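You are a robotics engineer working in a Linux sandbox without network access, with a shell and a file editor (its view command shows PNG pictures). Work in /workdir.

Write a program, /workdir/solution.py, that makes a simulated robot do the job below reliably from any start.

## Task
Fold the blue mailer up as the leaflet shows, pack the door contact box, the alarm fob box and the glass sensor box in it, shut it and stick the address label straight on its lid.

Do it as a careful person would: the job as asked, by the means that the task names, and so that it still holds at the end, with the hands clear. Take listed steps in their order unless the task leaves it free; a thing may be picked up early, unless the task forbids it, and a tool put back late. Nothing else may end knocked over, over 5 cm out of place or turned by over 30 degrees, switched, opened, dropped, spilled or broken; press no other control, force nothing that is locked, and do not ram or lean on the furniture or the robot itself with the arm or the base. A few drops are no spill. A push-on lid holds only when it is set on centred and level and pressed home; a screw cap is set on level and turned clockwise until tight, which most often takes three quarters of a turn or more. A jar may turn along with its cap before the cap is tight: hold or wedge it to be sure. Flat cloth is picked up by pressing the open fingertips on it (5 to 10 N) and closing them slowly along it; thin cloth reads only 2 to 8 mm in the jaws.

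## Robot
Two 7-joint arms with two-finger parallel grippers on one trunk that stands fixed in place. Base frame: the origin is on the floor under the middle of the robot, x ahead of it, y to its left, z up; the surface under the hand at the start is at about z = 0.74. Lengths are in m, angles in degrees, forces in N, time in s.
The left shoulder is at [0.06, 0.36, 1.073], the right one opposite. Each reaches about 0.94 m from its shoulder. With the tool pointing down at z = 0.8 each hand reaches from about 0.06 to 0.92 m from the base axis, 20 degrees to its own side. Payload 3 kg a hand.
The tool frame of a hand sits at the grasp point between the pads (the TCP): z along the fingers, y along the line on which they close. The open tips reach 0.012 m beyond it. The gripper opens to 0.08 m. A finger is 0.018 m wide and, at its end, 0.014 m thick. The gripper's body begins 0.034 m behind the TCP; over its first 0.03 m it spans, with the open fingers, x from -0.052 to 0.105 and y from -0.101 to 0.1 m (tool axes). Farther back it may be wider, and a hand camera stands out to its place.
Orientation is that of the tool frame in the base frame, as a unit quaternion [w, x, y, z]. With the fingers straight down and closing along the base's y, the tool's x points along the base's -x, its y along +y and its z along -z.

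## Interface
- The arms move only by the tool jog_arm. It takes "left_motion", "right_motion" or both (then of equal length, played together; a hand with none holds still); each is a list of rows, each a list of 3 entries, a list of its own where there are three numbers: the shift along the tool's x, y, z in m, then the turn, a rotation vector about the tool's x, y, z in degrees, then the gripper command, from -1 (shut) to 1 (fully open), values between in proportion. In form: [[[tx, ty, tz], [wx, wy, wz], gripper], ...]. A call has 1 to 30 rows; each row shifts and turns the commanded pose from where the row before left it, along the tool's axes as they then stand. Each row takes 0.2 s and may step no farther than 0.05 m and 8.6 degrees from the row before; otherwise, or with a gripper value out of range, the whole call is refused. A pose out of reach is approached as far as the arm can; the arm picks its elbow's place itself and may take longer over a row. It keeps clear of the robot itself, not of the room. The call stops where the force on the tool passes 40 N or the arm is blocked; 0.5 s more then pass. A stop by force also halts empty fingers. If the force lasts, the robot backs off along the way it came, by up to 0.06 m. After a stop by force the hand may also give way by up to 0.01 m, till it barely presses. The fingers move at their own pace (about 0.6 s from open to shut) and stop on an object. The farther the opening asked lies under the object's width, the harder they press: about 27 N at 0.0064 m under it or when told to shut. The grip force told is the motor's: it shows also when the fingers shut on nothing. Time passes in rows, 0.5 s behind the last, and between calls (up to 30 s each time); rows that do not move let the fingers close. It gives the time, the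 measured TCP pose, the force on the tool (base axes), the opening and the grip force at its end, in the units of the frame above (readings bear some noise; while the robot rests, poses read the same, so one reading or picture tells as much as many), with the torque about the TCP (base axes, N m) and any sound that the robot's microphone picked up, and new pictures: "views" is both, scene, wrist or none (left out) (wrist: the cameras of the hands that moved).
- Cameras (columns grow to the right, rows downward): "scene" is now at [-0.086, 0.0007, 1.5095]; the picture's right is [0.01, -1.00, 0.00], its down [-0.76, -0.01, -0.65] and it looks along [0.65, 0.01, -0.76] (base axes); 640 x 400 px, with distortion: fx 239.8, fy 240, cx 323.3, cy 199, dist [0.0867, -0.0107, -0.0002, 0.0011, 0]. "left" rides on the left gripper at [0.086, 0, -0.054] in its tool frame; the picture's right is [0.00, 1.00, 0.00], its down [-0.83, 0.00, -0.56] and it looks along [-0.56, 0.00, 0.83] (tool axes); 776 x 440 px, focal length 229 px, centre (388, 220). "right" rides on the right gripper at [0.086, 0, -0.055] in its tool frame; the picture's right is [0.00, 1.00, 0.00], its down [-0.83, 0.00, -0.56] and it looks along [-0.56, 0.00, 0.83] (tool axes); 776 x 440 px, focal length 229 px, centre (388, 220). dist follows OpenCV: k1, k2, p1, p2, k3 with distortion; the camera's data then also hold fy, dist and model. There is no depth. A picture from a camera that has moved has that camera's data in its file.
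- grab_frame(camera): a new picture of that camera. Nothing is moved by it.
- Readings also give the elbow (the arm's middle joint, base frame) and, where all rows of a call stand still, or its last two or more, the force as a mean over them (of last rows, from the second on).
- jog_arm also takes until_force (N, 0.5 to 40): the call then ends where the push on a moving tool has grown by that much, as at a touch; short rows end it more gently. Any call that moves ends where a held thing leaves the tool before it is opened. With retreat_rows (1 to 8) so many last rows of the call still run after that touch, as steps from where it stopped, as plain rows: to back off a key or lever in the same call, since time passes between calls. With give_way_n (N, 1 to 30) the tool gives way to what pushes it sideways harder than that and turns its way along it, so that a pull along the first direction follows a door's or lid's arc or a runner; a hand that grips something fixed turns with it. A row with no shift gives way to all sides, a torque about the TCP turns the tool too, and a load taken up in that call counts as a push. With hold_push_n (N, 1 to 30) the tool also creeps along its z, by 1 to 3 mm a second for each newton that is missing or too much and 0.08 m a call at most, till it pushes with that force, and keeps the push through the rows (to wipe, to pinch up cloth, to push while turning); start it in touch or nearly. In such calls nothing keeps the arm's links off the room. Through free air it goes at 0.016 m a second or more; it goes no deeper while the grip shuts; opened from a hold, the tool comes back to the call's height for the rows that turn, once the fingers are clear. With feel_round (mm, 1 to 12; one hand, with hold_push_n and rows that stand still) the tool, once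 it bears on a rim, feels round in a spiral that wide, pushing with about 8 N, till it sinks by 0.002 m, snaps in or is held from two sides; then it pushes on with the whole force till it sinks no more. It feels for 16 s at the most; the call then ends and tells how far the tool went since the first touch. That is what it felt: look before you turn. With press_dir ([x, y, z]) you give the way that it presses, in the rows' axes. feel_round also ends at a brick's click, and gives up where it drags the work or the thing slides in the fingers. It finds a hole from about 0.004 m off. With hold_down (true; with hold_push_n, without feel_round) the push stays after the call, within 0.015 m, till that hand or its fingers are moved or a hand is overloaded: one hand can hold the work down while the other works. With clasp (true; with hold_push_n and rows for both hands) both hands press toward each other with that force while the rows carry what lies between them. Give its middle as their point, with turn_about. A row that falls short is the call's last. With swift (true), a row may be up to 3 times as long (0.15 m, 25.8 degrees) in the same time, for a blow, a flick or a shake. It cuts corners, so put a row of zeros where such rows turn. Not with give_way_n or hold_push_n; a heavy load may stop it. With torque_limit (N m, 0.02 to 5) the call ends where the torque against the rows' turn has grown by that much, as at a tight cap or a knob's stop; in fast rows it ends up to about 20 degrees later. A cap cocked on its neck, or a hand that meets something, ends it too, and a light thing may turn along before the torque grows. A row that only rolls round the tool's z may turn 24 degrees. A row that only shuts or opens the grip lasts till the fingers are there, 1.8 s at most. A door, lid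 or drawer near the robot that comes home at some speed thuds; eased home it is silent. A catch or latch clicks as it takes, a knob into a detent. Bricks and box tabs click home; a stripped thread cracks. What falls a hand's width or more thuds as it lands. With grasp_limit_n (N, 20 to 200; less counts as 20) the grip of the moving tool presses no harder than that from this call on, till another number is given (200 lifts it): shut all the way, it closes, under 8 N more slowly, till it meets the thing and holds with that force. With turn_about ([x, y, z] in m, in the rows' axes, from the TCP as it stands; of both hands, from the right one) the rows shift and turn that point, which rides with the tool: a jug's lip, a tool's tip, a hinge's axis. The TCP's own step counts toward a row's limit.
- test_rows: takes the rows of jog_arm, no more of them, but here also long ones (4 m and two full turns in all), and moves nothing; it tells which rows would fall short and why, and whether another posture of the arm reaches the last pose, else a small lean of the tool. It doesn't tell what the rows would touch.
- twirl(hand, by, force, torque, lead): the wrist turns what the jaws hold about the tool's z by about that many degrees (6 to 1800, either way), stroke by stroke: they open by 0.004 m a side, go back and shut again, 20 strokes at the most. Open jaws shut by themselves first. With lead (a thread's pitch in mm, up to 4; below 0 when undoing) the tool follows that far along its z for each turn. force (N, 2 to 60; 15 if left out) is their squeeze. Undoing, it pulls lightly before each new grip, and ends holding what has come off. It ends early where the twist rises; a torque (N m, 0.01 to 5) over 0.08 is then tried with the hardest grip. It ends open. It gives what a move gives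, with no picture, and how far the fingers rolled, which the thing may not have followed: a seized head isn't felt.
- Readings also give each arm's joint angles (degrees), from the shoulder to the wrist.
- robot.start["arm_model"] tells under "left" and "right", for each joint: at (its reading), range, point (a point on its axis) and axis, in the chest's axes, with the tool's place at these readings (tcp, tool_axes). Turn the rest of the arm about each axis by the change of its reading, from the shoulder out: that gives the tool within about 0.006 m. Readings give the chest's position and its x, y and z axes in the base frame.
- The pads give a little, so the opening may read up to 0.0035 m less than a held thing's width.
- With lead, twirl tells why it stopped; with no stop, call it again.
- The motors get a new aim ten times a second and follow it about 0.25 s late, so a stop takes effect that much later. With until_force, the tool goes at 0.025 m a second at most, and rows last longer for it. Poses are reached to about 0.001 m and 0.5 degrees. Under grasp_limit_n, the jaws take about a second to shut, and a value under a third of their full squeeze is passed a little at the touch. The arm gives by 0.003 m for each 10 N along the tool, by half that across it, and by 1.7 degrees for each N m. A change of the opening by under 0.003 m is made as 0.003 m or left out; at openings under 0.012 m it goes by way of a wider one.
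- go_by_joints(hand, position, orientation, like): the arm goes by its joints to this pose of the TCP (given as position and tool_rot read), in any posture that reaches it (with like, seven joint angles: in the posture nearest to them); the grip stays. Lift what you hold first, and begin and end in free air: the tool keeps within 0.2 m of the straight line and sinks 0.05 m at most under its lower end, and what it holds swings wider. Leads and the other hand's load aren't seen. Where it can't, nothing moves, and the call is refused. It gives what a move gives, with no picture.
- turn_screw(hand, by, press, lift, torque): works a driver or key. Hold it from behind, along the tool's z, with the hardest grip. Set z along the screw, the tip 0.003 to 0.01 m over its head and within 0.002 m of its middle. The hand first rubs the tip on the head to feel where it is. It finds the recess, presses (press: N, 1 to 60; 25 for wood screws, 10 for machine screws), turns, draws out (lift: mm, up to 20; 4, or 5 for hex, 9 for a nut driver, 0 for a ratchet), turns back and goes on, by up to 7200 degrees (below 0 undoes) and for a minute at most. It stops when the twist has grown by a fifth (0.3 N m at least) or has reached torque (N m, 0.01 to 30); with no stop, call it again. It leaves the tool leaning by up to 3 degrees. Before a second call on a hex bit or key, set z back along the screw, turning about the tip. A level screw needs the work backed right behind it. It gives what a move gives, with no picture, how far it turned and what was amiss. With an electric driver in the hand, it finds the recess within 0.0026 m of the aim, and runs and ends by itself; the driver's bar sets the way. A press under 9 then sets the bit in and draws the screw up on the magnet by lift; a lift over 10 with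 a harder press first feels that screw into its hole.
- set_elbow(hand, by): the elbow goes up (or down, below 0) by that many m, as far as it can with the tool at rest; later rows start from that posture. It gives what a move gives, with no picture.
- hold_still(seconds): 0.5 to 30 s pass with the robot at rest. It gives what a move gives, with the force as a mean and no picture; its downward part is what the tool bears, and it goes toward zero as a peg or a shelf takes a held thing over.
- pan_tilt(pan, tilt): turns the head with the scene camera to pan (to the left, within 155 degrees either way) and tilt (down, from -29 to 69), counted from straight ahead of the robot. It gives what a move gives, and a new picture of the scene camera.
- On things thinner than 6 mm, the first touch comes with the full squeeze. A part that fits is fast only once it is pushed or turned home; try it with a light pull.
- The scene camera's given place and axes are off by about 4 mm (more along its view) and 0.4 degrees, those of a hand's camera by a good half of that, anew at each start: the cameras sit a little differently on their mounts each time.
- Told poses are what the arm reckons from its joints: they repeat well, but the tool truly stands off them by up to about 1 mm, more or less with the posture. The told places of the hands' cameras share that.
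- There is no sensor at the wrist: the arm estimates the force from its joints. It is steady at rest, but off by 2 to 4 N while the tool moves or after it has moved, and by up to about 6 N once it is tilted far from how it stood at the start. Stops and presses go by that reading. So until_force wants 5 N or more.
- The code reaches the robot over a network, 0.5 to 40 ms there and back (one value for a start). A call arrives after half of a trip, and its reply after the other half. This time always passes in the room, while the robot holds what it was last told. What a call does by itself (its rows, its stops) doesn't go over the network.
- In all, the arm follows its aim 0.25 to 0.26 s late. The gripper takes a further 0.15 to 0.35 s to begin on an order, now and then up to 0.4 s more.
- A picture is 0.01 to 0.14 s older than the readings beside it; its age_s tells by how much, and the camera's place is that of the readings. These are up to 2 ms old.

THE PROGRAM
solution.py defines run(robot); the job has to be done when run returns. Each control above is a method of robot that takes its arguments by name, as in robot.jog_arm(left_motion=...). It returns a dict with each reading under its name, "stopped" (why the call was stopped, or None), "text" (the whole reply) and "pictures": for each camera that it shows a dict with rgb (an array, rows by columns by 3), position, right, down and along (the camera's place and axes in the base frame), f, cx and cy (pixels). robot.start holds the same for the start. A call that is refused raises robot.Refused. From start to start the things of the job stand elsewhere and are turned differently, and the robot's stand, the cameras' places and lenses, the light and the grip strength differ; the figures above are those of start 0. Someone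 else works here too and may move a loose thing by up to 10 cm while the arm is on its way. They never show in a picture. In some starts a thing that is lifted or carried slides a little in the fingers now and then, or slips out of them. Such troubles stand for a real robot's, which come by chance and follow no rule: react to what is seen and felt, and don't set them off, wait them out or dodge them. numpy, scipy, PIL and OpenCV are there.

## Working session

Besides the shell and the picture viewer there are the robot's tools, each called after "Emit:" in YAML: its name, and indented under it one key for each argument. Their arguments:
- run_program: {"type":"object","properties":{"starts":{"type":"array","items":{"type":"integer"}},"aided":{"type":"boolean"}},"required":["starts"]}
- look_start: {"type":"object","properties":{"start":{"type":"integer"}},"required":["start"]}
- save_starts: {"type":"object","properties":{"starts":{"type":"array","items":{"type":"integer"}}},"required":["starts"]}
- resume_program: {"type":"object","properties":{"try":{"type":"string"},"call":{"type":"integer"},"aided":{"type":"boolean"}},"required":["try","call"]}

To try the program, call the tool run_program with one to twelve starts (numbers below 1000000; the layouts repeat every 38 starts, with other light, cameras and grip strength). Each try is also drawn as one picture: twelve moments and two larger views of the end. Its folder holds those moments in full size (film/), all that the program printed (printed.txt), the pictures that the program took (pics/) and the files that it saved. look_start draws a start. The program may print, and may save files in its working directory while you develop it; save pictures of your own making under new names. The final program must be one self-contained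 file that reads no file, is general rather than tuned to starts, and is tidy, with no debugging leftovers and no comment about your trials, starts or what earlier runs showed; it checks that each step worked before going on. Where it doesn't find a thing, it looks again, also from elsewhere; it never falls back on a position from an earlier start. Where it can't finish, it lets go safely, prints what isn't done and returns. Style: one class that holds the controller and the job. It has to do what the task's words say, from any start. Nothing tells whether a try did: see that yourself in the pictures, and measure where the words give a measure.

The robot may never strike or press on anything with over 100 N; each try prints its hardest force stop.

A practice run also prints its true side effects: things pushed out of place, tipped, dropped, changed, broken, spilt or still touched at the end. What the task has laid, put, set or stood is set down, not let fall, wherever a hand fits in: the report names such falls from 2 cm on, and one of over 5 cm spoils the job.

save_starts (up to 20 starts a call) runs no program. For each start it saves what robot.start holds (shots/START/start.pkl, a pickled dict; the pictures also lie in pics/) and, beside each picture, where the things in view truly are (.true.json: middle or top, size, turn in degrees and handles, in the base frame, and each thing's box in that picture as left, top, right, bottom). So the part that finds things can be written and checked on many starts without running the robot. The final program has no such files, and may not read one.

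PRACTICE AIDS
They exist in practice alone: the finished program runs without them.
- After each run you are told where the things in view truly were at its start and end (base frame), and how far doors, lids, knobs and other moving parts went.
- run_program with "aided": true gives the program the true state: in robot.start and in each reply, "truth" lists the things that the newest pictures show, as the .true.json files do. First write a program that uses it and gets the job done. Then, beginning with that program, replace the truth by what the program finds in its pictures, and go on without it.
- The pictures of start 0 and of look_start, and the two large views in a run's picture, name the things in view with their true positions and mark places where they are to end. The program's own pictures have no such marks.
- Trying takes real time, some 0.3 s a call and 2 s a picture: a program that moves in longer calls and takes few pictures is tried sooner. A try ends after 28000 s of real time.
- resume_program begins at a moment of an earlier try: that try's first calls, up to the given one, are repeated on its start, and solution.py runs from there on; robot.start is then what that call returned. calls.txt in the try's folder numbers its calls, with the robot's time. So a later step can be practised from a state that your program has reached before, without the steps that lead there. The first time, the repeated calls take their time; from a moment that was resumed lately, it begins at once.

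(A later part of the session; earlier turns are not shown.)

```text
truly, at the start (base frame, m): blue mailer middle [0.527, -0.077, 0.741], turned -98.0 degrees; door contact box middle [0.606, 0.401, 0.753], turned 148.0 degrees; blue mailer inside top [0.531, -0.078, 0.743], turned -98.0 degrees; alarm fob box middle [0.568, 0.333, 0.752], turned 151.0 degrees; glass sensor box middle [0.53, 0.265, 0.753], turned 154.0 degrees; address label middle [0.601, -0.421, 0.815], turned -83.0 degrees; blue mailer right outer wall middle [0.508, -0.205, 0.741], turned to -0.0 degrees (shut 90.0, open 0.0); blue mailer right back ear middle [0.602, -0.206, 0.741], turned to 0.0 degrees (shut 90.0, open 0.0); blue mailer back wall middle [0.62, -0.091, 0.741], turned to -0.0 degrees (shut 90.0, open 0.0); blue mailer right wall top middle [0.502, -0.243, 0.741], turned to 0.0 degrees (shut 90.0, open 0.0); blue mailer right front ear middle [0.418, -0.179, 0.741], turned to -0.0 degrees (shut 90.0, open 0.0); blue mailer front wall middle [0.434, -0.063, 0.741], turned to 0.0 degrees (shut 90.0, open 0.0); blue mailer right inner wall middle [0.496, -0.281, 0.741], turned to 0.0 degrees (shut 90.0, open 0.0); yellow pick tray middle [0.568, 0.333, 0.746], turned 151.0 degrees; blue mailer right lid wing middle [0.696, -0.212, 0.741], turned to 0.0 degrees (shut 90.0, open 0.0); blue mailer lid middle [0.712, -0.105, 0.741], turned to -0.0 degrees (shut 90.0, open 0.0)
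truly, at the end (base frame, m): address label middle [0.472, 0.031, 0.812], turned -90.0 degrees; blue mailer left wall top middle [0.477, 0.122, 0.813], turned to 82.8 degrees (shut 90.0, open 0.0); blue mailer right wall top middle [0.478, -0.058, 0.813], turned to 79.2 degrees (shut 90.0, open 0.0); blue mailer left lid wing middle [0.479, 0.114, 0.784], turned to 89.2 degrees (shut 90.0, open 0.0); blue mailer right lid wing middle [0.48, -0.05, 0.784], turned to 89.2 degrees (shut 90.0, open 0.0); blue mailer left outer wall middle [0.477, 0.125, 0.777], turned to 89.7 degrees (shut 90.0, open 0.0); blue mailer left inner wall middle [0.477, 0.118, 0.778], turned to 96.6 degrees (shut 90.0, open 0.0); blue mailer right outer wall middle [0.478, -0.062, 0.777], turned to 89.7 degrees (shut 90.0, open 0.0); blue mailer right inner wall middle [0.478, -0.055, 0.779], turned to 100.1 degrees (shut 90.0, open 0.0); blue mailer lid middle [0.478, 0.032, 0.81], turned to 91.5 degrees (shut 90.0, open 0.0); blue mailer front wall middle [0.418, 0.031, 0.777], turned to 89.4 degrees (shut 90.0, open 0.0); blue mailer back wall middle [0.536, 0.032, 0.777], turned to 90.8 degrees (shut 90.0, open 0.0); yellow pick tray middle [0.567, 0.332, 0.746], turned 151.0 degrees; label feeder middle [0.639, -0.417, 0.777], turned -83.0 degrees
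truly, parts that move: blue mailer right outer wall turns from 90 (shut) to 0 (open) degrees: -0 at the start, -3.9 to 90.4 on the way, 89.7 at the end; blue mailer right back ear turns from 90 (shut) to 0 (open) degrees: 0 at the start, -24.3 to 151.1 on the way, 89.5 at the end; blue mailer back wall turns from 90 (shut) to 0 (open) degrees: -0 at the start, -0 to 91.1 on the way, 90.8 at the end; blue mailer right wall top turns from 90 (shut) to 0 (open) degrees: 0 at the start, -0.2 to 92.4 on the way, 79.2 at the end; blue mailer right front ear turns from 90 (shut) to 0 (open) degrees: -0 at the start, -27.9 to 155.4 on the way, 89.5 at the end; blue mailer front wall turns from 90 (shut) to 0 (open) degrees: 0 at the start, 0 to 147.2 on the way, 89.4 at the end; blue mailer right inner wall turns from 90 (shut) to 0 (open) degrees: 0 at the start, 0 to 133.7 on the way, 100.1 at the end; blue mailer right lid wing turns from 90 (shut) to 0 (open) degrees: 0 at the start, 0 to 156.9 on the way, 89.2 at the end
The mailer is folded, packed, shut and labelled.

start 1146: the program ran to its end; ended at 1168 s after 482 calls; force stops 0; side effects: none; picture: runs/083_start1146/film.png
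truly, at the start (base frame, m): blue mailer middle [0.577, 0.05, 0.741], turned -96.0 degrees; door contact box middle [0.662, 0.456, 0.753], turned 54.0 degrees; blue mailer inside top [0.581, 0.05, 0.743], turned -96.0 degrees; alarm fob box middle [0.596, 0.498, 0.752], turned 57.0 degrees; glass sensor box middle [0.53, 0.54, 0.753], turned 61.0 degrees; address label middle [0.652, -0.241, 0.815], turned -111.0 degrees; blue mailer right front ear middle [0.472, -0.055, 0.741], turned to -0.0 degrees (shut 90.0, open 0.0); blue mailer right outer wall middle [0.563, -0.078, 0.741], turned to -0.0 degrees (shut 90.0, open 0.0); blue mailer front wall middle [0.483, 0.061, 0.741], turned to 0.0 degrees (shut 90.0, open 0.0); blue mailer right wall top middle [0.559, -0.116, 0.741], turned to 0.0 degrees (shut 90.0, open 0.0); blue mailer right inner wall middle [0.555, -0.155, 0.741], turned to 0.0 degrees (shut 90.0, open 0.0); blue mailer right back ear middle [0.657, -0.075, 0.741], turned to 0.0 degrees (shut 90.0, open 0.0); blue mailer back wall middle [0.671, 0.04, 0.741], turned to -0.0 degrees (shut 90.0, open 0.0); blue mailer left front ear middle [0.497, 0.176, 0.741], turned to -0.0 degrees (shut 90.0, open 0.0); yellow pick tray middle [0.596, 0.498, 0.746], turned 57.0 degrees; blue mailer left outer wall middle [0.591, 0.179, 0.741], turned to -0.0 degrees (shut 90.0, open 0.0)
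truly, at the end (base frame, m): address label middle [0.462, 0.116, 0.812], turned -91.0 degrees; blue mailer left wall top middle [0.47, 0.208, 0.813], turned to 90.2 degrees (shut 90.0, open 0.0); blue mailer right wall top middle [0.47, 0.027, 0.813], turned to 80.7 degrees (shut 90.0, open 0.0); blue mailer left lid wing middle [0.471, 0.2, 0.784], turned to 89.2 degrees (shut 90.0, open 0.0); blue mailer right lid wing middle [0.471, 0.035, 0.784], turned to 89.2 degrees (shut 90.0, open 0.0); blue mailer left outer wall middle [0.47, 0.211, 0.777], turned to 89.6 degrees (shut 90.0, open 0.0); blue mailer right outer wall middle [0.47, 0.024, 0.777], turned to 89.7 degrees (shut 90.0, open 0.0); blue mailer right inner wall middle [0.47, 0.031, 0.779], turned to 98.6 degrees (shut 90.0, open 0.0); blue mailer left inner wall middle [0.47, 0.204, 0.778], turned to 89.2 degrees (shut 90.0, open 0.0); blue mailer lid middle [0.47, 0.118, 0.81], turned to 91.5 degrees (shut 90.0, open 0.0); blue mailer back wall middle [0.528, 0.117, 0.777], turned to 90.8 degrees (shut 90.0, open 0.0); blue mailer front wall middle [0.41, 0.118, 0.777], turned to 89.4 degrees (shut 90.0, open 0.0); yellow pick tray middle [0.596, 0.498, 0.746], turned 57.0 degrees; label feeder middle [0.687, -0.255, 0.777], turned -111.0 degrees
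truly, parts that move: blue mailer right front ear turns from 90 (shut) to 0 (open) degrees: -0 at the start, -27.9 to 154.1 on the way, 89.5 at the end; blue mailer right outer wall turns from 90 (shut) to 0 (open) degrees: -0 at the start, -2.3 to 90.4 on the way, 89.7 at the end; blue mailer front wall turns from 90 (shut) to 0 (open) degrees: 0 at the start, 0 to 147 on the way, 89.4 at the end; blue mailer right wall top turns from 90 (shut) to 0 (open) degrees: 0 at the start, -0.2 to 91.9 on the way, 80.7 at the end; blue mailer right inner wall turns from 90 (shut) to 0 (open) degrees: 0 at the start, 0 to 129.1 on the way, 98.6 at the end; blue mailer right back ear turns from 90 (shut) to 0 (open) degrees: 0 at the start, -25.1 to 152.9 on the way, 89.5 at the end; blue mailer back wall turns from 90 (shut) to 0 (open) degrees: -0 at the start, -0 to 91.1 on the way, 90.8 at the end; blue mailer left front ear turns from 90 (shut) to 0 (open) degrees: -0 at the start, -27.9 to 162.1 on the way, 89.5 at the end
The mailer is folded, packed, shut and labelled.

start 1147: the program ran to its end; ended at 1157 s after 471 calls; force stops 1, the hardest at 40 N; side effects: none; picture: runs/083_start1147/film.png
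truly, at the start (base frame, m): blue mailer middle [0.492, -0.126, 0.741], turned -100.0 degrees; door contact box middle [0.393, 0.283, 0.753], turned -86.0 degrees; blue mailer inside top [0.496, -0.127, 0.743], turned -100.0 degrees; alarm fob box middle [0.471, 0.293, 0.752], turned -83.0 degrees; glass sensor box middle [0.548, 0.302, 0.753], turned -80.0 degrees; address label middle [0.49, -0.493, 0.815], turned -85.0 degrees; blue mailer left inner wall middle [0.529, 0.077, 0.741], turned to 0.0 degrees (shut 90.0, open 0.0); blue mailer right back ear middle [0.563, -0.257, 0.741], turned to 0.0 degrees (shut 90.0, open 0.0); blue mailer back wall middle [0.585, -0.143, 0.741], turned to -0.0 degrees (shut 90.0, open 0.0); yellow pick tray middle [0.471, 0.293, 0.746], turned -83.0 degrees; blue mailer right lid wing middle [0.658, -0.266, 0.741], turned to 0.0 degrees (shut 90.0, open 0.0); blue mailer right outer wall middle [0.469, -0.253, 0.741], turned to -0.0 degrees (shut 90.0, open 0.0); blue mailer lid middle [0.677, -0.159, 0.741], turned to -0.0 degrees (shut 90.0, open 0.0); blue mailer left wall top middle [0.522, 0.039, 0.741], turned to 0.0 degrees (shut 90.0, open 0.0); blue mailer right wall top middle [0.463, -0.291, 0.741], turned to 0.0 degrees (shut 90.0, open 0.0); blue mailer right inner wall middle [0.456, -0.329, 0.741], turned to 0.0 degrees (shut 90.0, open 0.0)
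truly, at the end (base frame, m): address label middle [0.461, 0.088, 0.812], turned -93.0 degrees; blue mailer left wall top middle [0.476, 0.179, 0.812], turned to 93.4 degrees (shut 90.0, open 0.0); blue mailer right wall top middle [0.468, -0.002, 0.813], turned to 79.3 degrees (shut 90.0, open 0.0); blue mailer left lid wing middle [0.477, 0.171, 0.784], turned to 89.2 degrees (shut 90.0, open 0.0); blue mailer right lid wing middle [0.47, 0.006, 0.784], turned to 89.2 degrees (shut 90.0, open 0.0); blue mailer left outer wall middle [0.476, 0.182, 0.777], turned to 89.6 degrees (shut 90.0, open 0.0); blue mailer left inner wall middle [0.476, 0.175, 0.777], turned to 86.0 degrees (shut 90.0, open 0.0); blue mailer right outer wall middle [0.468, -0.005, 0.777], turned to 89.7 degrees (shut 90.0, open 0.0); blue mailer right inner wall middle [0.468, 0.002, 0.779], turned to 100.0 degrees (shut 90.0, open 0.0); blue mailer lid middle [0.473, 0.089, 0.81], turned to 91.5 degrees (shut 90.0, open 0.0); yellow pick tray middle [0.471, 0.293, 0.746], turned -83.0 degrees; blue mailer back wall middle [0.531, 0.086, 0.777], turned to 90.8 degrees (shut 90.0, open 0.0); blue mailer front wall middle [0.413, 0.091, 0.777], turned to 89.4 degrees (shut 90.0, open 0.0); orange t-shirt middle [0.811, 0.369, 0.785], its own corners (two of the hem, then the upper outer ends) [[0.855, 0.468, 0.742], [0.835, 0.435, 0.741], [0.771, 0.465, 0.77], [0.786, 0.466, 0.744]], the middle of its top edge [0.789, 0.31, 0.818], 12% lying open
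truly, parts that move: blue mailer left inner wall turns from 90 (shut) to 0 (open) degrees: 0 at the start, 0 to 125.6 on the way, 86 at the end; blue mailer right back ear turns from 90 (shut) to 0 (open) degrees: 0 at the start, -17.8 to 151.3 on the way, 89.5 at the end; blue mailer back wall turns from 90 (shut) to 0 (open) degrees: -0 at the start, -0 to 91.1 on the way, 90.8 at the end; blue mailer right lid wing turns from 90 (shut) to 0 (open) degrees: 0 at the start, 0 to 157 on the way, 89.2 at the end; blue mailer right outer wall turns from 90 (shut) to 0 (open) degrees: -0 at the start, -3 to 90.4 on the way, 89.7 at the end; blue mailer lid turns from 90 (shut) to 0 (open) degrees: -0 at the start, -67.7 to 91.5 on the way, 91.5 at the end; blue mailer left wall top turns from 90 (shut) to 0 (open) degrees: 0 at the start, 0 to 94.8 on the way, 93.4 at the end; blue mailer right wall top turns from 90 (shut) to 0 (open) degrees: 0 at the start, -0.2 to 91.7 on the way, 79.3 at the end
Could not tuck the flap in at this try: stopped in row 5 (left hand): the force on the tool passed its limit at 40 N (the readings are from after the stop); the commanded pose is now the measured one
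The mailer is folded, packed, shut and labelled.

start 1158: the program ran to its end; ended at 1109 s after 453 calls; force stops 0; side effects: none; picture: runs/083_start1158/film.png
truly, at the start (base frame, m): blue mailer middle [0.581, 0.091, 0.741], turned -79.0 degrees; door contact box middle [0.573, 0.464, 0.753], turned -98.0 degrees; blue mailer inside top [0.585, 0.092, 0.743], turned -79.0 degrees; alarm fob box middle [0.651, 0.458, 0.752], turned -95.0 degrees; glass sensor box middle [0.729, 0.451, 0.753], turned -91.0 degrees; address label middle [0.644, -0.32, 0.815], turned -76.0 degrees; blue mailer right front ear middle [0.513, -0.041, 0.741], turned to -0.0 degrees (shut 90.0, open 0.0); blue mailer front wall middle [0.489, 0.073, 0.741], turned to 0.0 degrees (shut 90.0, open 0.0); blue mailer left inner wall middle [0.54, 0.293, 0.741], turned to 0.0 degrees (shut 90.0, open 0.0); blue mailer right outer wall middle [0.607, -0.035, 0.741], turned to -0.0 degrees (shut 90.0, open 0.0); blue mailer right wall top middle [0.615, -0.073, 0.741], turned to 0.0 degrees (shut 90.0, open 0.0); blue mailer left wall top middle [0.548, 0.256, 0.741], turned to 0.0 degrees (shut 90.0, open 0.0); blue mailer right inner wall middle [0.622, -0.111, 0.741], turned to 0.0 degrees (shut 90.0, open 0.0); blue mailer left front ear middle [0.467, 0.187, 0.741], turned to -0.0 degrees (shut 90.0, open 0.0); blue mailer left outer wall middle [0.556, 0.218, 0.741], turned to -0.0 degrees (shut 90.0, open 0.0); yellow pick tray middle [0.651, 0.458, 0.746], turned -95.0 degrees
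truly, at the end (base frame, m): address label middle [0.52, 0.089, 0.813], turned -93.0 degrees; blue mailer left wall top middle [0.511, 0.183, 0.812], turned to 93.2 degrees (shut 90.0, open 0.0); blue mailer right wall top middle [0.506, 0.002, 0.813], turned to 79.2 degrees (shut 90.0, open 0.0); blue mailer left lid wing middle [0.513, 0.175, 0.784], turned to 89.2 degrees (shut 90.0, open 0.0); blue mailer right lid wing middle [0.508, 0.01, 0.784], turned to 89.2 degrees (shut 90.0, open 0.0); blue mailer left outer wall middle [0.511, 0.186, 0.777], turned to 89.6 degrees (shut 90.0, open 0.0); blue mailer right outer wall middle [0.506, -0.001, 0.777], turned to 89.7 degrees (shut 90.0, open 0.0); blue mailer right inner wall middle [0.506, 0.006, 0.779], turned to 100.1 degrees (shut 90.0, open 0.0); blue mailer left inner wall middle [0.511, 0.179, 0.777], turned to 86.3 degrees (shut 90.0, open 0.0); blue mailer lid middle [0.509, 0.092, 0.81], turned to 91.5 degrees (shut 90.0, open 0.0); blue mailer back wall middle [0.567, 0.091, 0.777], turned to 90.8 degrees (shut 90.0, open 0.0); blue mailer front wall middle [0.449, 0.094, 0.777], turned to 89.4 degrees (shut 90.0, open 0.0); yellow pick tray middle [0.644, 0.458, 0.746], turned -95.0 degrees; label feeder middle [0.681, -0.311, 0.777], turned -76.0 degrees
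truly, parts that move: blue mailer right front ear turns from 90 (shut) to 0 (open) degrees: -0 at the start, -27.9 to 151.6 on the way, 89.5 at the end; blue mailer front wall turns from 90 (shut) to 0 (open) degrees: 0 at the start, 0 to 147.1 on the way, 89.4 at the end; blue mailer left inner wall turns from 90 (shut) to 0 (open) degrees: 0 at the start, 0 to 125 on the way, 86.3 at the end; blue mailer right outer wall turns from 90 (shut) to 0 (open) degrees: -0 at the start, -4 to 90.4 on the way, 89.7 at the end; blue mailer right wall top turns from 90 (shut) to 0 (open) degrees: 0 at the start, -0.2 to 91.5 on the way, 79.2 at the end; blue mailer left wall top turns from 90 (shut) to 0 (open) degrees: 0 at the start, 0 to 94.2 on the way, 93.2 at the end; blue mailer right inner wall turns from 90 (shut) to 0 (open) degrees: 0 at the start, 0 to 127.8 on the way, 100.1 at the end; blue mailer left front ear turns from 90 (shut) to 0 (open) degrees: -0 at the start, -27.9 to 163.6 on the way, 89.5 at the end
The mailer is folded, packed, shut and labelled.
```

```bash
cd /workdir; grep -n -i 'stop\|force\|go_by' runs/083_start1140/calls.txt | tail -12; sed -n '395,445p' runs/083_start1140/calls.txt | cut -c1-80 | tr '\n' ';'; ls runs/083_start1140/film; ls runs/083_start1140/pics/*.png | tail -42 | head -16 | xargs -n1 basename | tr '\n' ' '
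```

```text
28:28 83.7 s go_by_joints
88:88 249.9 s go_by_joints
98:98 287.7 s go_by_joints
110:110 324.7 s go_by_joints
215:215 532.5 s go_by_joints
242:242 602.1 s go_by_joints
298:298 736.8 s go_by_joints
415:415 998.1 s go_by_joints
439:439 1060.0 s go_by_joints
448:448 1082.8 s go_by_joints
395 946.3 s jog_arm;396 949.0 s jog_arm;397 952.3 s jog_arm;398 956.4 s jog_arm;399 956.4 s grab_frame;400 956.4 s grab_frame;401 961.0 s jog_arm;402 961.7 s jog_arm;403 963.1 s jog_arm;404 964.8 s jog_arm;405 966.5 s jog_arm;406 966.5 s grab_frame;407 971.5 s jog_arm;408 973.4 s jog_arm;409 980.0 s jog_arm;410 982.5 s hold_still;411 989.0 s jog_arm;412 990.5 s jog_arm;413 993.6 s jog_arm;414 995.6 s jog_arm;415 998.1 s go_by_joints;416 998.1 s grab_frame;417 1000.5 s jog_arm;418 1004.0 s jog_arm;419 1007.1 s jog_arm;420 1012.5 s jog_arm;421 1014.6 s jog_arm;422 1020.3 s jog_arm;423 1023.0 s jog_arm;424 1025.6 s jog_arm;425 1027.8 s jog_arm;426 1030.3 s hold_still;427 1033.2 s jog_arm;428 1035.7 s jog_arm;429 1037.0 s jog_arm;430 1039.0 s jog_arm;431 1041.9 s jog_arm;432 1045.3 s jog_arm;433 1047.6 s jog_arm;434 1047.6 s grab_frame;435 1047.7 s grab_frame;436 1051.5 s jog_arm;437 1055.8 s jog_arm;438 1055.8 s grab_frame;439 1060.0 s go_by_joints;440 1061.9 s jog_arm;441 1061.9 s grab_frame;442 1065.5 s jog_arm;443 1068.8 s jog_arm;444 1070.5 s jog_arm;445 1072.5 s jog_arm;00_0s.png
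01_38s.png
02_77s.png
03_124s.png
04_188s.png
05_265s.png
06_368s.png
07_516s.png
08_709s.png
09_833s.png
10_980s.png
11_1139s.png
402_left.png 408_right.png 414_left.png 415_right.png 422_right.png 433_left.png 434_right.png 440_left.png 452_left.png 453_right.png 459_left.png 470_left.png 489_left.png 490_right.png 493_right.png 496_right.png 
```

```bash
cd /workdir; cmp sol.py solution.py; cmp sol.py sol_083.py; ls runs | tail -20; sed -n '430,460p' runs/083_start1140/calls.txt; cat runs/083_start1140/printed.txt | tail -20
```

```text
082_start1113
082_start1114
082_start1116
082_start1123
082_start1124
082_start1126
082_start1128
082_start1133
083_start1140
083_start1141
083_start1142
083_start1143
083_start1144
083_start1145
083_start1146
083_start1147
083_start1158
083_start1160
083_start1162
083_start1166
430 1039.0 s jog_arm
431 1041.9 s jog_arm
432 1045.3 s jog_arm
433 1047.6 s jog_arm
434 1047.6 s grab_frame
435 1047.7 s grab_frame
436 1051.5 s jog_arm
437 1055.8 s jog_arm
438 1055.8 s grab_frame
439 1060.0 s go_by_joints
440 1061.9 s jog_arm
441 1061.9 s grab_frame
442 1065.5 s jog_arm
443 1068.8 s jog_arm
444 1070.5 s jog_arm
445 1072.5 s jog_arm
446 1074.2 s jog_arm
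447 1077.9 s jog_arm
448 1082.8 s go_by_joints
449 1082.8 s grab_frame
450 1082.9 s grab_frame
451 1086.7 s jog_arm
452 1086.7 s grab_frame
453 1088.7 s jog_arm
454 1088.7 s grab_frame
455 1090.7 s jog_arm
456 1090.7 s grab_frame
457 1092.9 s jog_arm
458 1093.0 s grab_frame
459 1096.8 s jog_arm
460 1096.8 s grab_frame
Could not stick the label on at this try: stopped in row 7 (right hand): the force on the tool passed its limit at 110 N (the readings are from after the stop); the commanded pose is now the measured one
Could not stick the label on at this try: the label is not in sight
Could not stick the label on at this try: the label is not in sight
Could not stick the label on at this try: the label is not in sight
Could not stick the label on at this try: the label is not in sight
Stopped: could not stick the label on. Not done: label the lid
```

```bash
cd /workdir; sed -n 1,420p sol.py
```

```text
"""Folds a roll-end mailer, packs three boxes into it, shuts it and labels it.

Lengths are in mm, angles in degrees. Moves are written in the frame of the thing that is worked on:
the origin on the table under its middle, X to the right, Y away from the robot, Z up. The steps on
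the mailer can be mirrored: the "near" hand is the one on the +X side, the "far" hand the other one.
A pose is (x, y, yaw) in the base frame; at a yaw of SQUARE a thing faces the robot.
"""
import contextlib
import itertools
import re

import cv2
import numpy as np
from scipy.spatial.transform import Rotation

HANDS = ("left", "right")
TABLE = 740.0
SQUARE = -90.0
SHOULDERS = {"left": (60, 360, 1073), "right": (60, -360, 1073)}
POSTURE = [20, -10, 0, 135, 15, 50, -85]
# To lean toward its own shoulder a hand needs a twisted wrist, and close to it also a slant to the side: slant: posture
LABEL_POSTURES = {0: [-80, 30, 70, 150, -130, 40, 20], -25: [-80, 30, 70, 150, -130, 40, 20], 38: [0, -5, -20, 150, 70, 55, -25]}
TRIES = 5
TCP, TIP = (0, 0, 0), (0, 0, 12)

# name: (width, length, height, tint, X in the mailer), in the order of packing
GOODS = {"door contact box": (36, 85, 18, "white", 49),
         "alarm fob box": (44, 70, 17, "black", -45),
         "glass sensor box": (42, 75, 18, "brown", 4)}
TRAY, TRAY_FLOOR = (150, 250, 12), 4
PICKING = (64, 366), (240, 205)  # what the hand's body and its camera sweep around the tray's middle
LABEL, LABEL_HEIGHT = (60, 90), 75
FEEDER, FEEDER_Y = (120, 118), 38
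LID_HEIGHT = 71.5
SHUT = {"lid": 90, "flap": 90}

# Creases that the cameras do not see from their usual places, and the shift of the hands that shows them.
VIEWPOINTS = {"lid": (0, 0, -140), "back ear+": (0, -70, -50), "front ear+": (0, 70, -50)}

# A room is the table that card and hands sweep, as (X from, X to, Y from, Y to), with the depth needed behind
# the mailer's middle, the place that suits the arms best and how far off it will do.
LEFT_ROOM = [(-250, 254, -120, 90), (-278, 0, -12, 12)], 170, (470, -10), (45, 110)
LID_ROOM = LEFT_ROOM[0] + [(-240, 205, 90, 265)], 330, (470, -10), (45, 110)
RIGHT_ROOM = [(-100, 370, -125, 75), (-100, 275, 75, 280)], 170, (465, 80), (30, 60)
BOX_ROOM = [(-95, 150, -65, 150), (-148, 148, 58, 105)], 170, (465, 80), (50, 110)
NEAREST = 442  # nearer to the robot than this x, the wrists have little room for the ears


# ---------------------------------------------------------------------- geometry

def vec(*values):
    return np.array(values, float)


def turn(axis, angle):
    return cv2.Rodrigues(vec(*axis) * np.radians(angle))[0]


def rx(angle):
    return turn((1, 0, 0), angle)


def ry(angle):
    return turn((0, 1, 0), angle)


def rz(angle):
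    return turn((0, 0, 1), angle)


def cos(angle):
    return np.cos(np.radians(angle))


def sin(angle):
    return np.sin(np.radians(angle))


def sweep(start, end, step):
    """The values after start up to end, at most step apart."""
    return np.linspace(start, end, int(np.ceil(abs(end - start) / step)) + 1)[1:]


def placed(pose, points):
    """Points of a thing's frame in the base frame."""
    return np.asarray(points, float) @ rz(pose[2]).T + (pose[0], pose[1], TABLE)


def local(pose, points):
    return (np.asarray(points, float) - (pose[0], pose[1], TABLE)) @ rz(pose[2])


def rectangle(width, length, z=0.0, y=0.0):
    return vec((1, -1, 0), (1, 1, 0), (-1, 1, 0), (-1, -1, 0)) * (width / 2, length / 2, 0) + (0, y, z)


def cuboid(width, length, bottom, top):
    low, high = rectangle(width, length, bottom), rectangle(width, length, top)
    return [high] + [vec(low[i - 1], low[i], high[i], high[i - 1]) for i in range(4)]


def border(width, length):
    corners = rectangle(width, length)
    return np.linspace(corners, np.roll(corners, 1, 0), 30).reshape(-1, 3)


def distance_to(points, pose, area):
    """How far the nearest point lies outside an area (X from, X to, Y from, Y to) of a frame; below 0 inside it."""
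    points = local(pose, points)[..., :2]
    beyond = np.maximum(area[::2] - points, points - area[1::2])
    return (np.linalg.norm(np.maximum(beyond, 0), axis=-1) + np.minimum(beyond.max(-1), 0)).min(-1)


# Fingers down. ACROSS closes along X with the camera in front; ALONG closes along Y with the camera
# at +X, ALONG_FAR with the camera at -X.
ACROSS = vec((0, -1, 0), (-1, 0, 0), (0, 0, -1))
ALONG, ALONG_FAR = rz(90) @ ACROSS, rz(-90) @ ACROSS


def in_tray(name):
    width, length, height, *_ = GOODS[name]
    return cuboid(width, length, TRAY_FLOOR, TRAY_FLOOR + height)


def mirrored(outline):
    return [(-x, y) for x, y in outline[::-1]]


def blank_panels():
    """name: (parent, point on the crease, axis of the crease, outline), all on the flat blank."""
    def whole(half):
        return half + mirrored(half)

    panels = {
        "base": (None, None, None, whole([(93.2, -59), (93.2, 59)])),
        "front": ("base", (0, -59), (-1, 0), whole([(4, -119), (9, -123), (11, -129), (90, -129), (90, -59)])),
        "back": ("base", (0, 59), (1, 0), whole([(90, 59), (90, 130)])),
        "lid": ("back", (0, 130), (1, 0), whole([(82.5, 130), (82.5, 244.6)])),
        "flap": ("lid", (0, 244.6), (1, 0), whole([(77.5, 244.6), (77.5, 292), (75, 301), (68, 308), (58, 310.5)])),
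    }
    ear = [(90, 62), (141, 62.5), (145, 66), (145, 112), (120, 126), (90, 128)]
    wing = [(82, 134), (95, 136), (108, 142), (120, 151), (132, 164), (144.5, 182), (144.5, 217), (82, 239)]
    for side, sign in (("+", 1), ("-", -1)):
        for name, parent, x, outline in (
                ("outer", "base", 93.2, [(93.2, -60), (164.3, -60), (164.3, 60), (93.2, 60)]),
                ("top", "outer" + side, 164.3, [(164.3, -56), (171.1, -56), (171.1, 56), (164.3, 56)]),
                ("inner", "top" + side, 171.1, [(171.1, -56), (241, -53), (241, 53), (171.1, 56)]),
                ("front ear", "front", 89.9, [(x, -y) for x, y in ear[::-1]]),
                ("back ear", "back", 89.9, ear),
                ("wing", "lid", 82, wing)):
            panels[name + side] = (parent, (sign * x, 0), (0, -sign), outline if sign > 0 else mirrored(outline))
    return panels


PANELS = blank_panels()
CREASES = list(PANELS)[1:]


def folded(angles, name):
    """Rotation and shift that carry a point of a panel from the flat blank to the folded mailer."""
    parent, point, axis, _ = PANELS[name]
    if parent is None:
        return np.eye(3), np.zeros(3)
    rot, shift = folded(angles, parent)
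    hinge, pivot = turn((*axis, 0), angles.get(name, 0)), vec(*point, 1.5)
    return rot @ hinge, rot @ (pivot - hinge @ pivot) + shift


def on_panel(angles, name, x, y, z=0):
    """Where a point of the flat blank goes; z = 0 is the outside of the card, z = 3 its inside."""
    rot, shift = folded(angles, name)
    return rot @ vec(x, y, z) + shift


def mailer_faces(angles):
    faces = []
    for name, (_, _, _, outline) in PANELS.items():
        rot, shift = folded(angles, name)
        outside = vec(*outline) @ rot.T[:2] + shift
        faces += [outside + 3 * rot[:, 2], outside[::-1]]
    return faces


# ---------------------------------------------------------------------- pictures
# A shape is a list of faces, each counter-clockwise as seen from outside. A view is a dict with the
# camera's data, the picture (1 is the grey of the table) and the mask of what the robot hides in it.

def ramp(value, low, high):
    return np.clip((value - low) / (high - low), 0, 1)


def tinted(view, tint):
    """How much each pixel looks like a tint, from 0 to 1; print on it is filled in."""
    if tint not in view:
        r, g, b = np.moveaxis(view["colour"], 2, 0)
        warmth = (g - b) / (g + 0.1)
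        if tint == "blue":
            like = ramp((b - r) / (b + r + 0.1), 0.08, 0.3)
        elif tint == "yellow":
            like = ramp(warmth, 0.45, 0.6)
        elif tint == "white":
            like = ramp(np.minimum(r, b), 0.6, 1.0) * ramp(warmth, 0.5, 0.3)
        elif tint == "black":
            like = ramp(view["colour"].max(2), 0.65, 0.4) * ramp(b - r, 0.14, 0.07)
        else:
            like = ramp(warmth, 0.08, 0.18) * ramp(warmth, 0.55, 0.38) * ramp(r, 0.4, 0.55)
            like = cv2.morphologyEx(like, cv2.MORPH_OPEN, np.ones((3, 3)))
        size = 1 if tint == "blue" else 7
        view[tint] = cv2.morphologyEx(like, cv2.MORPH_CLOSE, np.ones((size, size))).astype(np.float32)
    return view[tint]


def project(view, points):
    seen = (points - view["position"]) @ view["axes"].T
    return seen[..., :2] / np.maximum(seen[..., 2:], 15) * view["f"] + view["centre"]


def corrected(view, error):
    """The view with its camera shifted and turned by its mount's error."""
    return {**view, "position": view["position"] + error[:3] @ view["axes"], "axes": turn(error[3:], 1) @ view["axes"]}


def sample(image, pixels, outside=0):
    return cv2.remap(image, pixels.astype(np.float32), None, cv2.INTER_LINEAR, borderValue=outside)


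def cover(view, polygons):
    mask = np.zeros_like(view["hidden"])
    for polygon in polygons:
        cv2.fillPoly(mask, [np.int32(np.round(polygon * 8))], 1, shift=3)
    return mask


def silhouette(view, faces):
    """Points on the outline of a shape in a view, as weights of its corners, and the outward normals there."""
    polygons = [project(view, face) for face in faces]
    corners = np.concatenate(polygons)
    unit, weights, normals, first = np.eye(len(corners)), [], [], 0
    for polygon in polygons:
        if cv2.contourArea(polygon.astype(np.float32), True) < 0:
            for i, (dx, dy) in enumerate(np.roll(polygon, -1, 0) - polygon):
                count = min(int(np.hypot(dx, dy) / 5), 40)
                shares = (np.arange(count)[:, None] + 0.5) / max(count, 1)
                weights.append((1 - shares) * unit[first + i] + shares * unit[first + (i + 1) % len(polygon)])
                normals += [vec(-dy, dx) / np.hypot(dx, dy)] * count
        first += len(polygon)
    if not normals:
        return unit[:0], np.zeros((0, 2))
    weights, normals = np.concatenate(weights), np.array(normals)
    across = project(view, weights @ np.concatenate(faces))[:, None] + normals[:, None] * vec(-3, 2, 5)[:, None]
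    inside, *outside = sample(cover(view, polygons), across).T
    keep = (inside > 0.5) & (sum(outside) < 0.1) & (sample(view["hidden"], across, 1).max(1) < 0.1)
    return weights[keep], normals[keep]


def edges(image, pixels, normals, reach):
    """Where the tint ends along each normal, and whether it clearly does."""
    steps = np.arange(-reach - 3, reach + 4.0)
    profile = sample(image, pixels[:, None] + normals[:, None] * steps[:, None])
    drop = np.stack([profile[:, i:i + 3].mean(1) - profile[:, i + 4:i + 7].mean(1) for i in range(2 * reach + 1)], 1)
    best = np.argmax(drop - 0.2 * np.abs(steps[3:-3]) / reach, 1)
    window = np.take_along_axis(profile, best[:, None] + np.arange(7), 1)
    fall = np.maximum(-np.diff(window), 0) + 1e-6
    offset = steps[3 + best] + fall @ np.arange(-2.5, 3) / fall.sum(1)
    return pixels + normals * offset[:, None], drop[np.arange(len(best)), best] > 0.45


def fit(views, tint, shape, guess, spread, camera=lambda view, values: view):
    """Fits the outline of shape(values) to the pictures. Gives the values and the share of the outline found."""
    values, weight = vec(*guess), 1 / np.square(vec(*spread, 0.5))
    for reach in (12, 8, 6, 4, 3, 3):
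        faces, matches, tried = shape(values), [], 0
        for view in views:
            weights, normals = silhouette(camera(view, values), faces)
            tried += len(normals)
            if len(normals):
                pixels = project(camera(view, values), weights @ np.concatenate(faces))
                targets, clear = edges(tinted(view, tint), pixels, normals, reach)
                matches.append((view, weights[clear], normals[clear], targets[clear]))
        if tried < 15:
            return values, 0.0

        def misses(trial):
            corners = np.concatenate(shape(trial))
            return np.concatenate([np.sum((project(camera(view, trial), weights @ corners) - targets) * normals, 1)
                                   for view, weights, normals, targets in matches])

        miss = misses(values)
        slopes = [(misses(values + change) - miss) / 0.05 for change in 0.05 * np.eye(len(values))]
        slopes = np.stack(slopes + [np.ones_like(miss)], 1)  # the last one is the blur that widens every outline
        step = np.zeros(len(weight))
        for _ in range(6):
            trusted = slopes.T * 0.5 / (1 + np.square((miss + slopes @ step) / (reach / 4)))
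            step = np.linalg.solve(trusted @ slopes + np.diag(weight), weight * vec(*(guess - values), 0) - trusted @ miss)
        values += step[:-1]
    return values, np.sum(np.abs(miss + slopes @ step) < 1.5) / tried


def search(views, tint, faces, guess, reach, turns, cell):
    """The pose within reach and turns of a guess at which the tint lies inside a shape's outline and not outside it."""
    count, yaws = int(reach / cell), np.arange(-turns, turns + 1, 5.0)
    score = np.zeros((len(yaws), 2 * count + 1, 2 * count + 1), np.float32)
    for view in views:
        wide = {**view, "f": view["f"] * 0.7, "hidden": np.zeros_like(view["hidden"])}
        shape = [placed(guess, face) for face in faces]
        weights, normals = silhouette(wide, shape)
        points = weights @ np.concatenate(shape)
        low = np.flatnonzero(points[:, 2] < TABLE + 110)
        if len(low) == 0:
            continue
        low = low[::len(low) // 120 + 1]
        points, normals = points[low], normals[low]
        slope = np.stack([project(wide, points + axis) - project(wide, points) for axis in np.eye(3)[:2]], 1)
        outward = np.einsum("nij,nj->ni", slope, normals)
        outward *= 2 * cell / np.linalg.norm(outward, axis=1, keepdims=True)
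        middles, heights = points[:, :2] - guess[:2], np.round(points[:, 2] / cell) * cell
        border = int(np.linalg.norm(middles, axis=1).max() / cell) + 4
        line = np.arange(-count - border, count + border + 1) * cell
        x, y = np.meshgrid(guess[0] + line, guess[1] + line, indexing="ij")
        evidence = (2 * tinted(view, tint) - 1) * (1 - view["hidden"])
        layers = {z: sample(evidence, project(view, np.stack([x, y, np.full_like(x, z)], -1))) for z in set(heights)}
        for total, yaw in zip(score, yaws):
            for sign in (1, -1):
                cells = np.round((middles - sign * outward) @ rz(yaw)[:2, :2].T / cell).astype(int) + border
                for (i, j), z in zip(cells, heights):
                    total += sign * layers[z][i:i + 2 * count + 1, j:j + 2 * count + 1]
    k, i, j = np.unravel_index(np.argmax(score), score.shape)
    return guess + vec((i - count) * cell, (j - count) * cell, yaws[k])


def locate(views, tint, faces, guess, reach, turns, cell):
    """The pose of a rigid thing, or None if the pictures do not show it."""
    rough = search(views, tint, faces, guess, reach, turns, cell)
    pose, found = fit(views, tint, lambda values: [placed(values, face) for face in faces], rough, (20, 20, 10))
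    return pose if found > 0.55 else None


def overlap(views, faces):
    """How many more blue pixels than others a shape covers."""
    return sum(np.vdot(cover(view, [project(view, face) for face in faces]),
                       (2 * tinted(view, "blue") - 1) * (1 - view["hidden"])) for view in views)


def table_edge(views, pose):
    """How near to the robot the table reaches in front of a pose: beyond it there is neither grey nor blue."""
    x, y = np.meshgrid(np.arange(pose[0], 200, -4), pose[1] + np.arange(-250, 251, 10), indexing="ij")
    seen = table = 0
    for view in views:
        pixels = project(view, np.stack([x, y, np.full_like(x, TABLE)], -1))
        r, _, b = np.moveaxis(sample(view["colour"], pixels), 2, 0)
        visible = sample(view["hidden"], pixels, 1) < 0.5
        seen, table = seen + visible.sum(1), table + (visible & (b > 0.5) & (r < 1.15 * b)).sum(1)
    return x[np.argmax(np.append(table[:-1] <= 0.5 * seen[:-1], True)), 0]


def hand_parts(gap):
    """The corners of the fingers and the body of a hand, then of its camera and wrist, in the tool frame."""
    finger = [(-1, 13), (15, 13), (28, -36), (-1, -36)]
    blocks = [((-56, 30), (-103, 103), (-100, -33)), ((30, 120), (-25, 25), (-100, -45)), ((-55, 55), (-55, 55), (-300, -100))]
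    return ([vec(*[(x, sign * (gap / 2 + y), z) for x in (-11, 11) for y, z in finger]) for sign in (1, -1)]
            + [vec(*itertools.product(*block)) for block in blocks])


class Trouble(Exception):
    """A step did not work."""


class Packer:
    def __init__(self, robot):
        self.robot = robot
        self.now = dict(robot.start)
        self.aim = {hand: self.pose(hand) for hand in HANDS}
        self.gap = {hand: self.now[hand + "_width"] * 1000 for hand in HANDS}
        self.mount_error = {hand: np.zeros(6) for hand in HANDS}
        self.colour_cast = {}
        self.clicks = 0
        self.side, self.slant = 1, 0
        self.frame = self.mailer = vec(500, 0, SQUARE)
        self.angles, self.locked = {}, {}
        self.pinning, self.way_out, self.pressure, self.jolts = None, [], 0, 0
        self.holding, self.taken_at, self.picked = None, None, set()
        self.tray = self.feeder = self.free_span = None
        self.views = []

    # ------------------------------------------------------------------ controller

    def call(self, control, **arguments):
        try:
            reply = getattr(self.robot, control)(**arguments)
        except self.robot.Refused as refusal:
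            self.aim = {hand: self.pose(hand) for hand in HANDS}
            raise Trouble(str(refusal)) from refusal
        self.now.update(reply)
        self.clicks += sum(line.count("click") for line in reply["text"].splitlines() if line.startswith("heard"))
        return reply

    def pose(self, hand):
        w, x, y, z = self.now[hand + "_tool_rot"]
        return vec(*self.now[hand + "_position"]) * 1000, Rotation.from_quat([x, y, z, w]).as_matrix()

    @property
    def near(self):
        return "right" if self.side > 0 else "left"

    @property
    def far(self):
        return "left" if self.side > 0 else "right"

    @property
    def free_hands(self):
        return [hand for hand in HANDS if hand not in (self.holding, self.pinning and self.pinning[0])]

    @property
    def axes(self):
        return rz(self.frame[2]) * (self.side, 1, 1)

    def at(self, point, rot, gap=None, part=TIP):
        """The waypoint that puts a part of the hand (tool frame) on a point."""
        rot = self.axes @ rot
        return placed(self.frame, vec(*point) * (self.side, 1, 1)) - rot @ vec(*part), rot * (1, self.side, 1), gap
```

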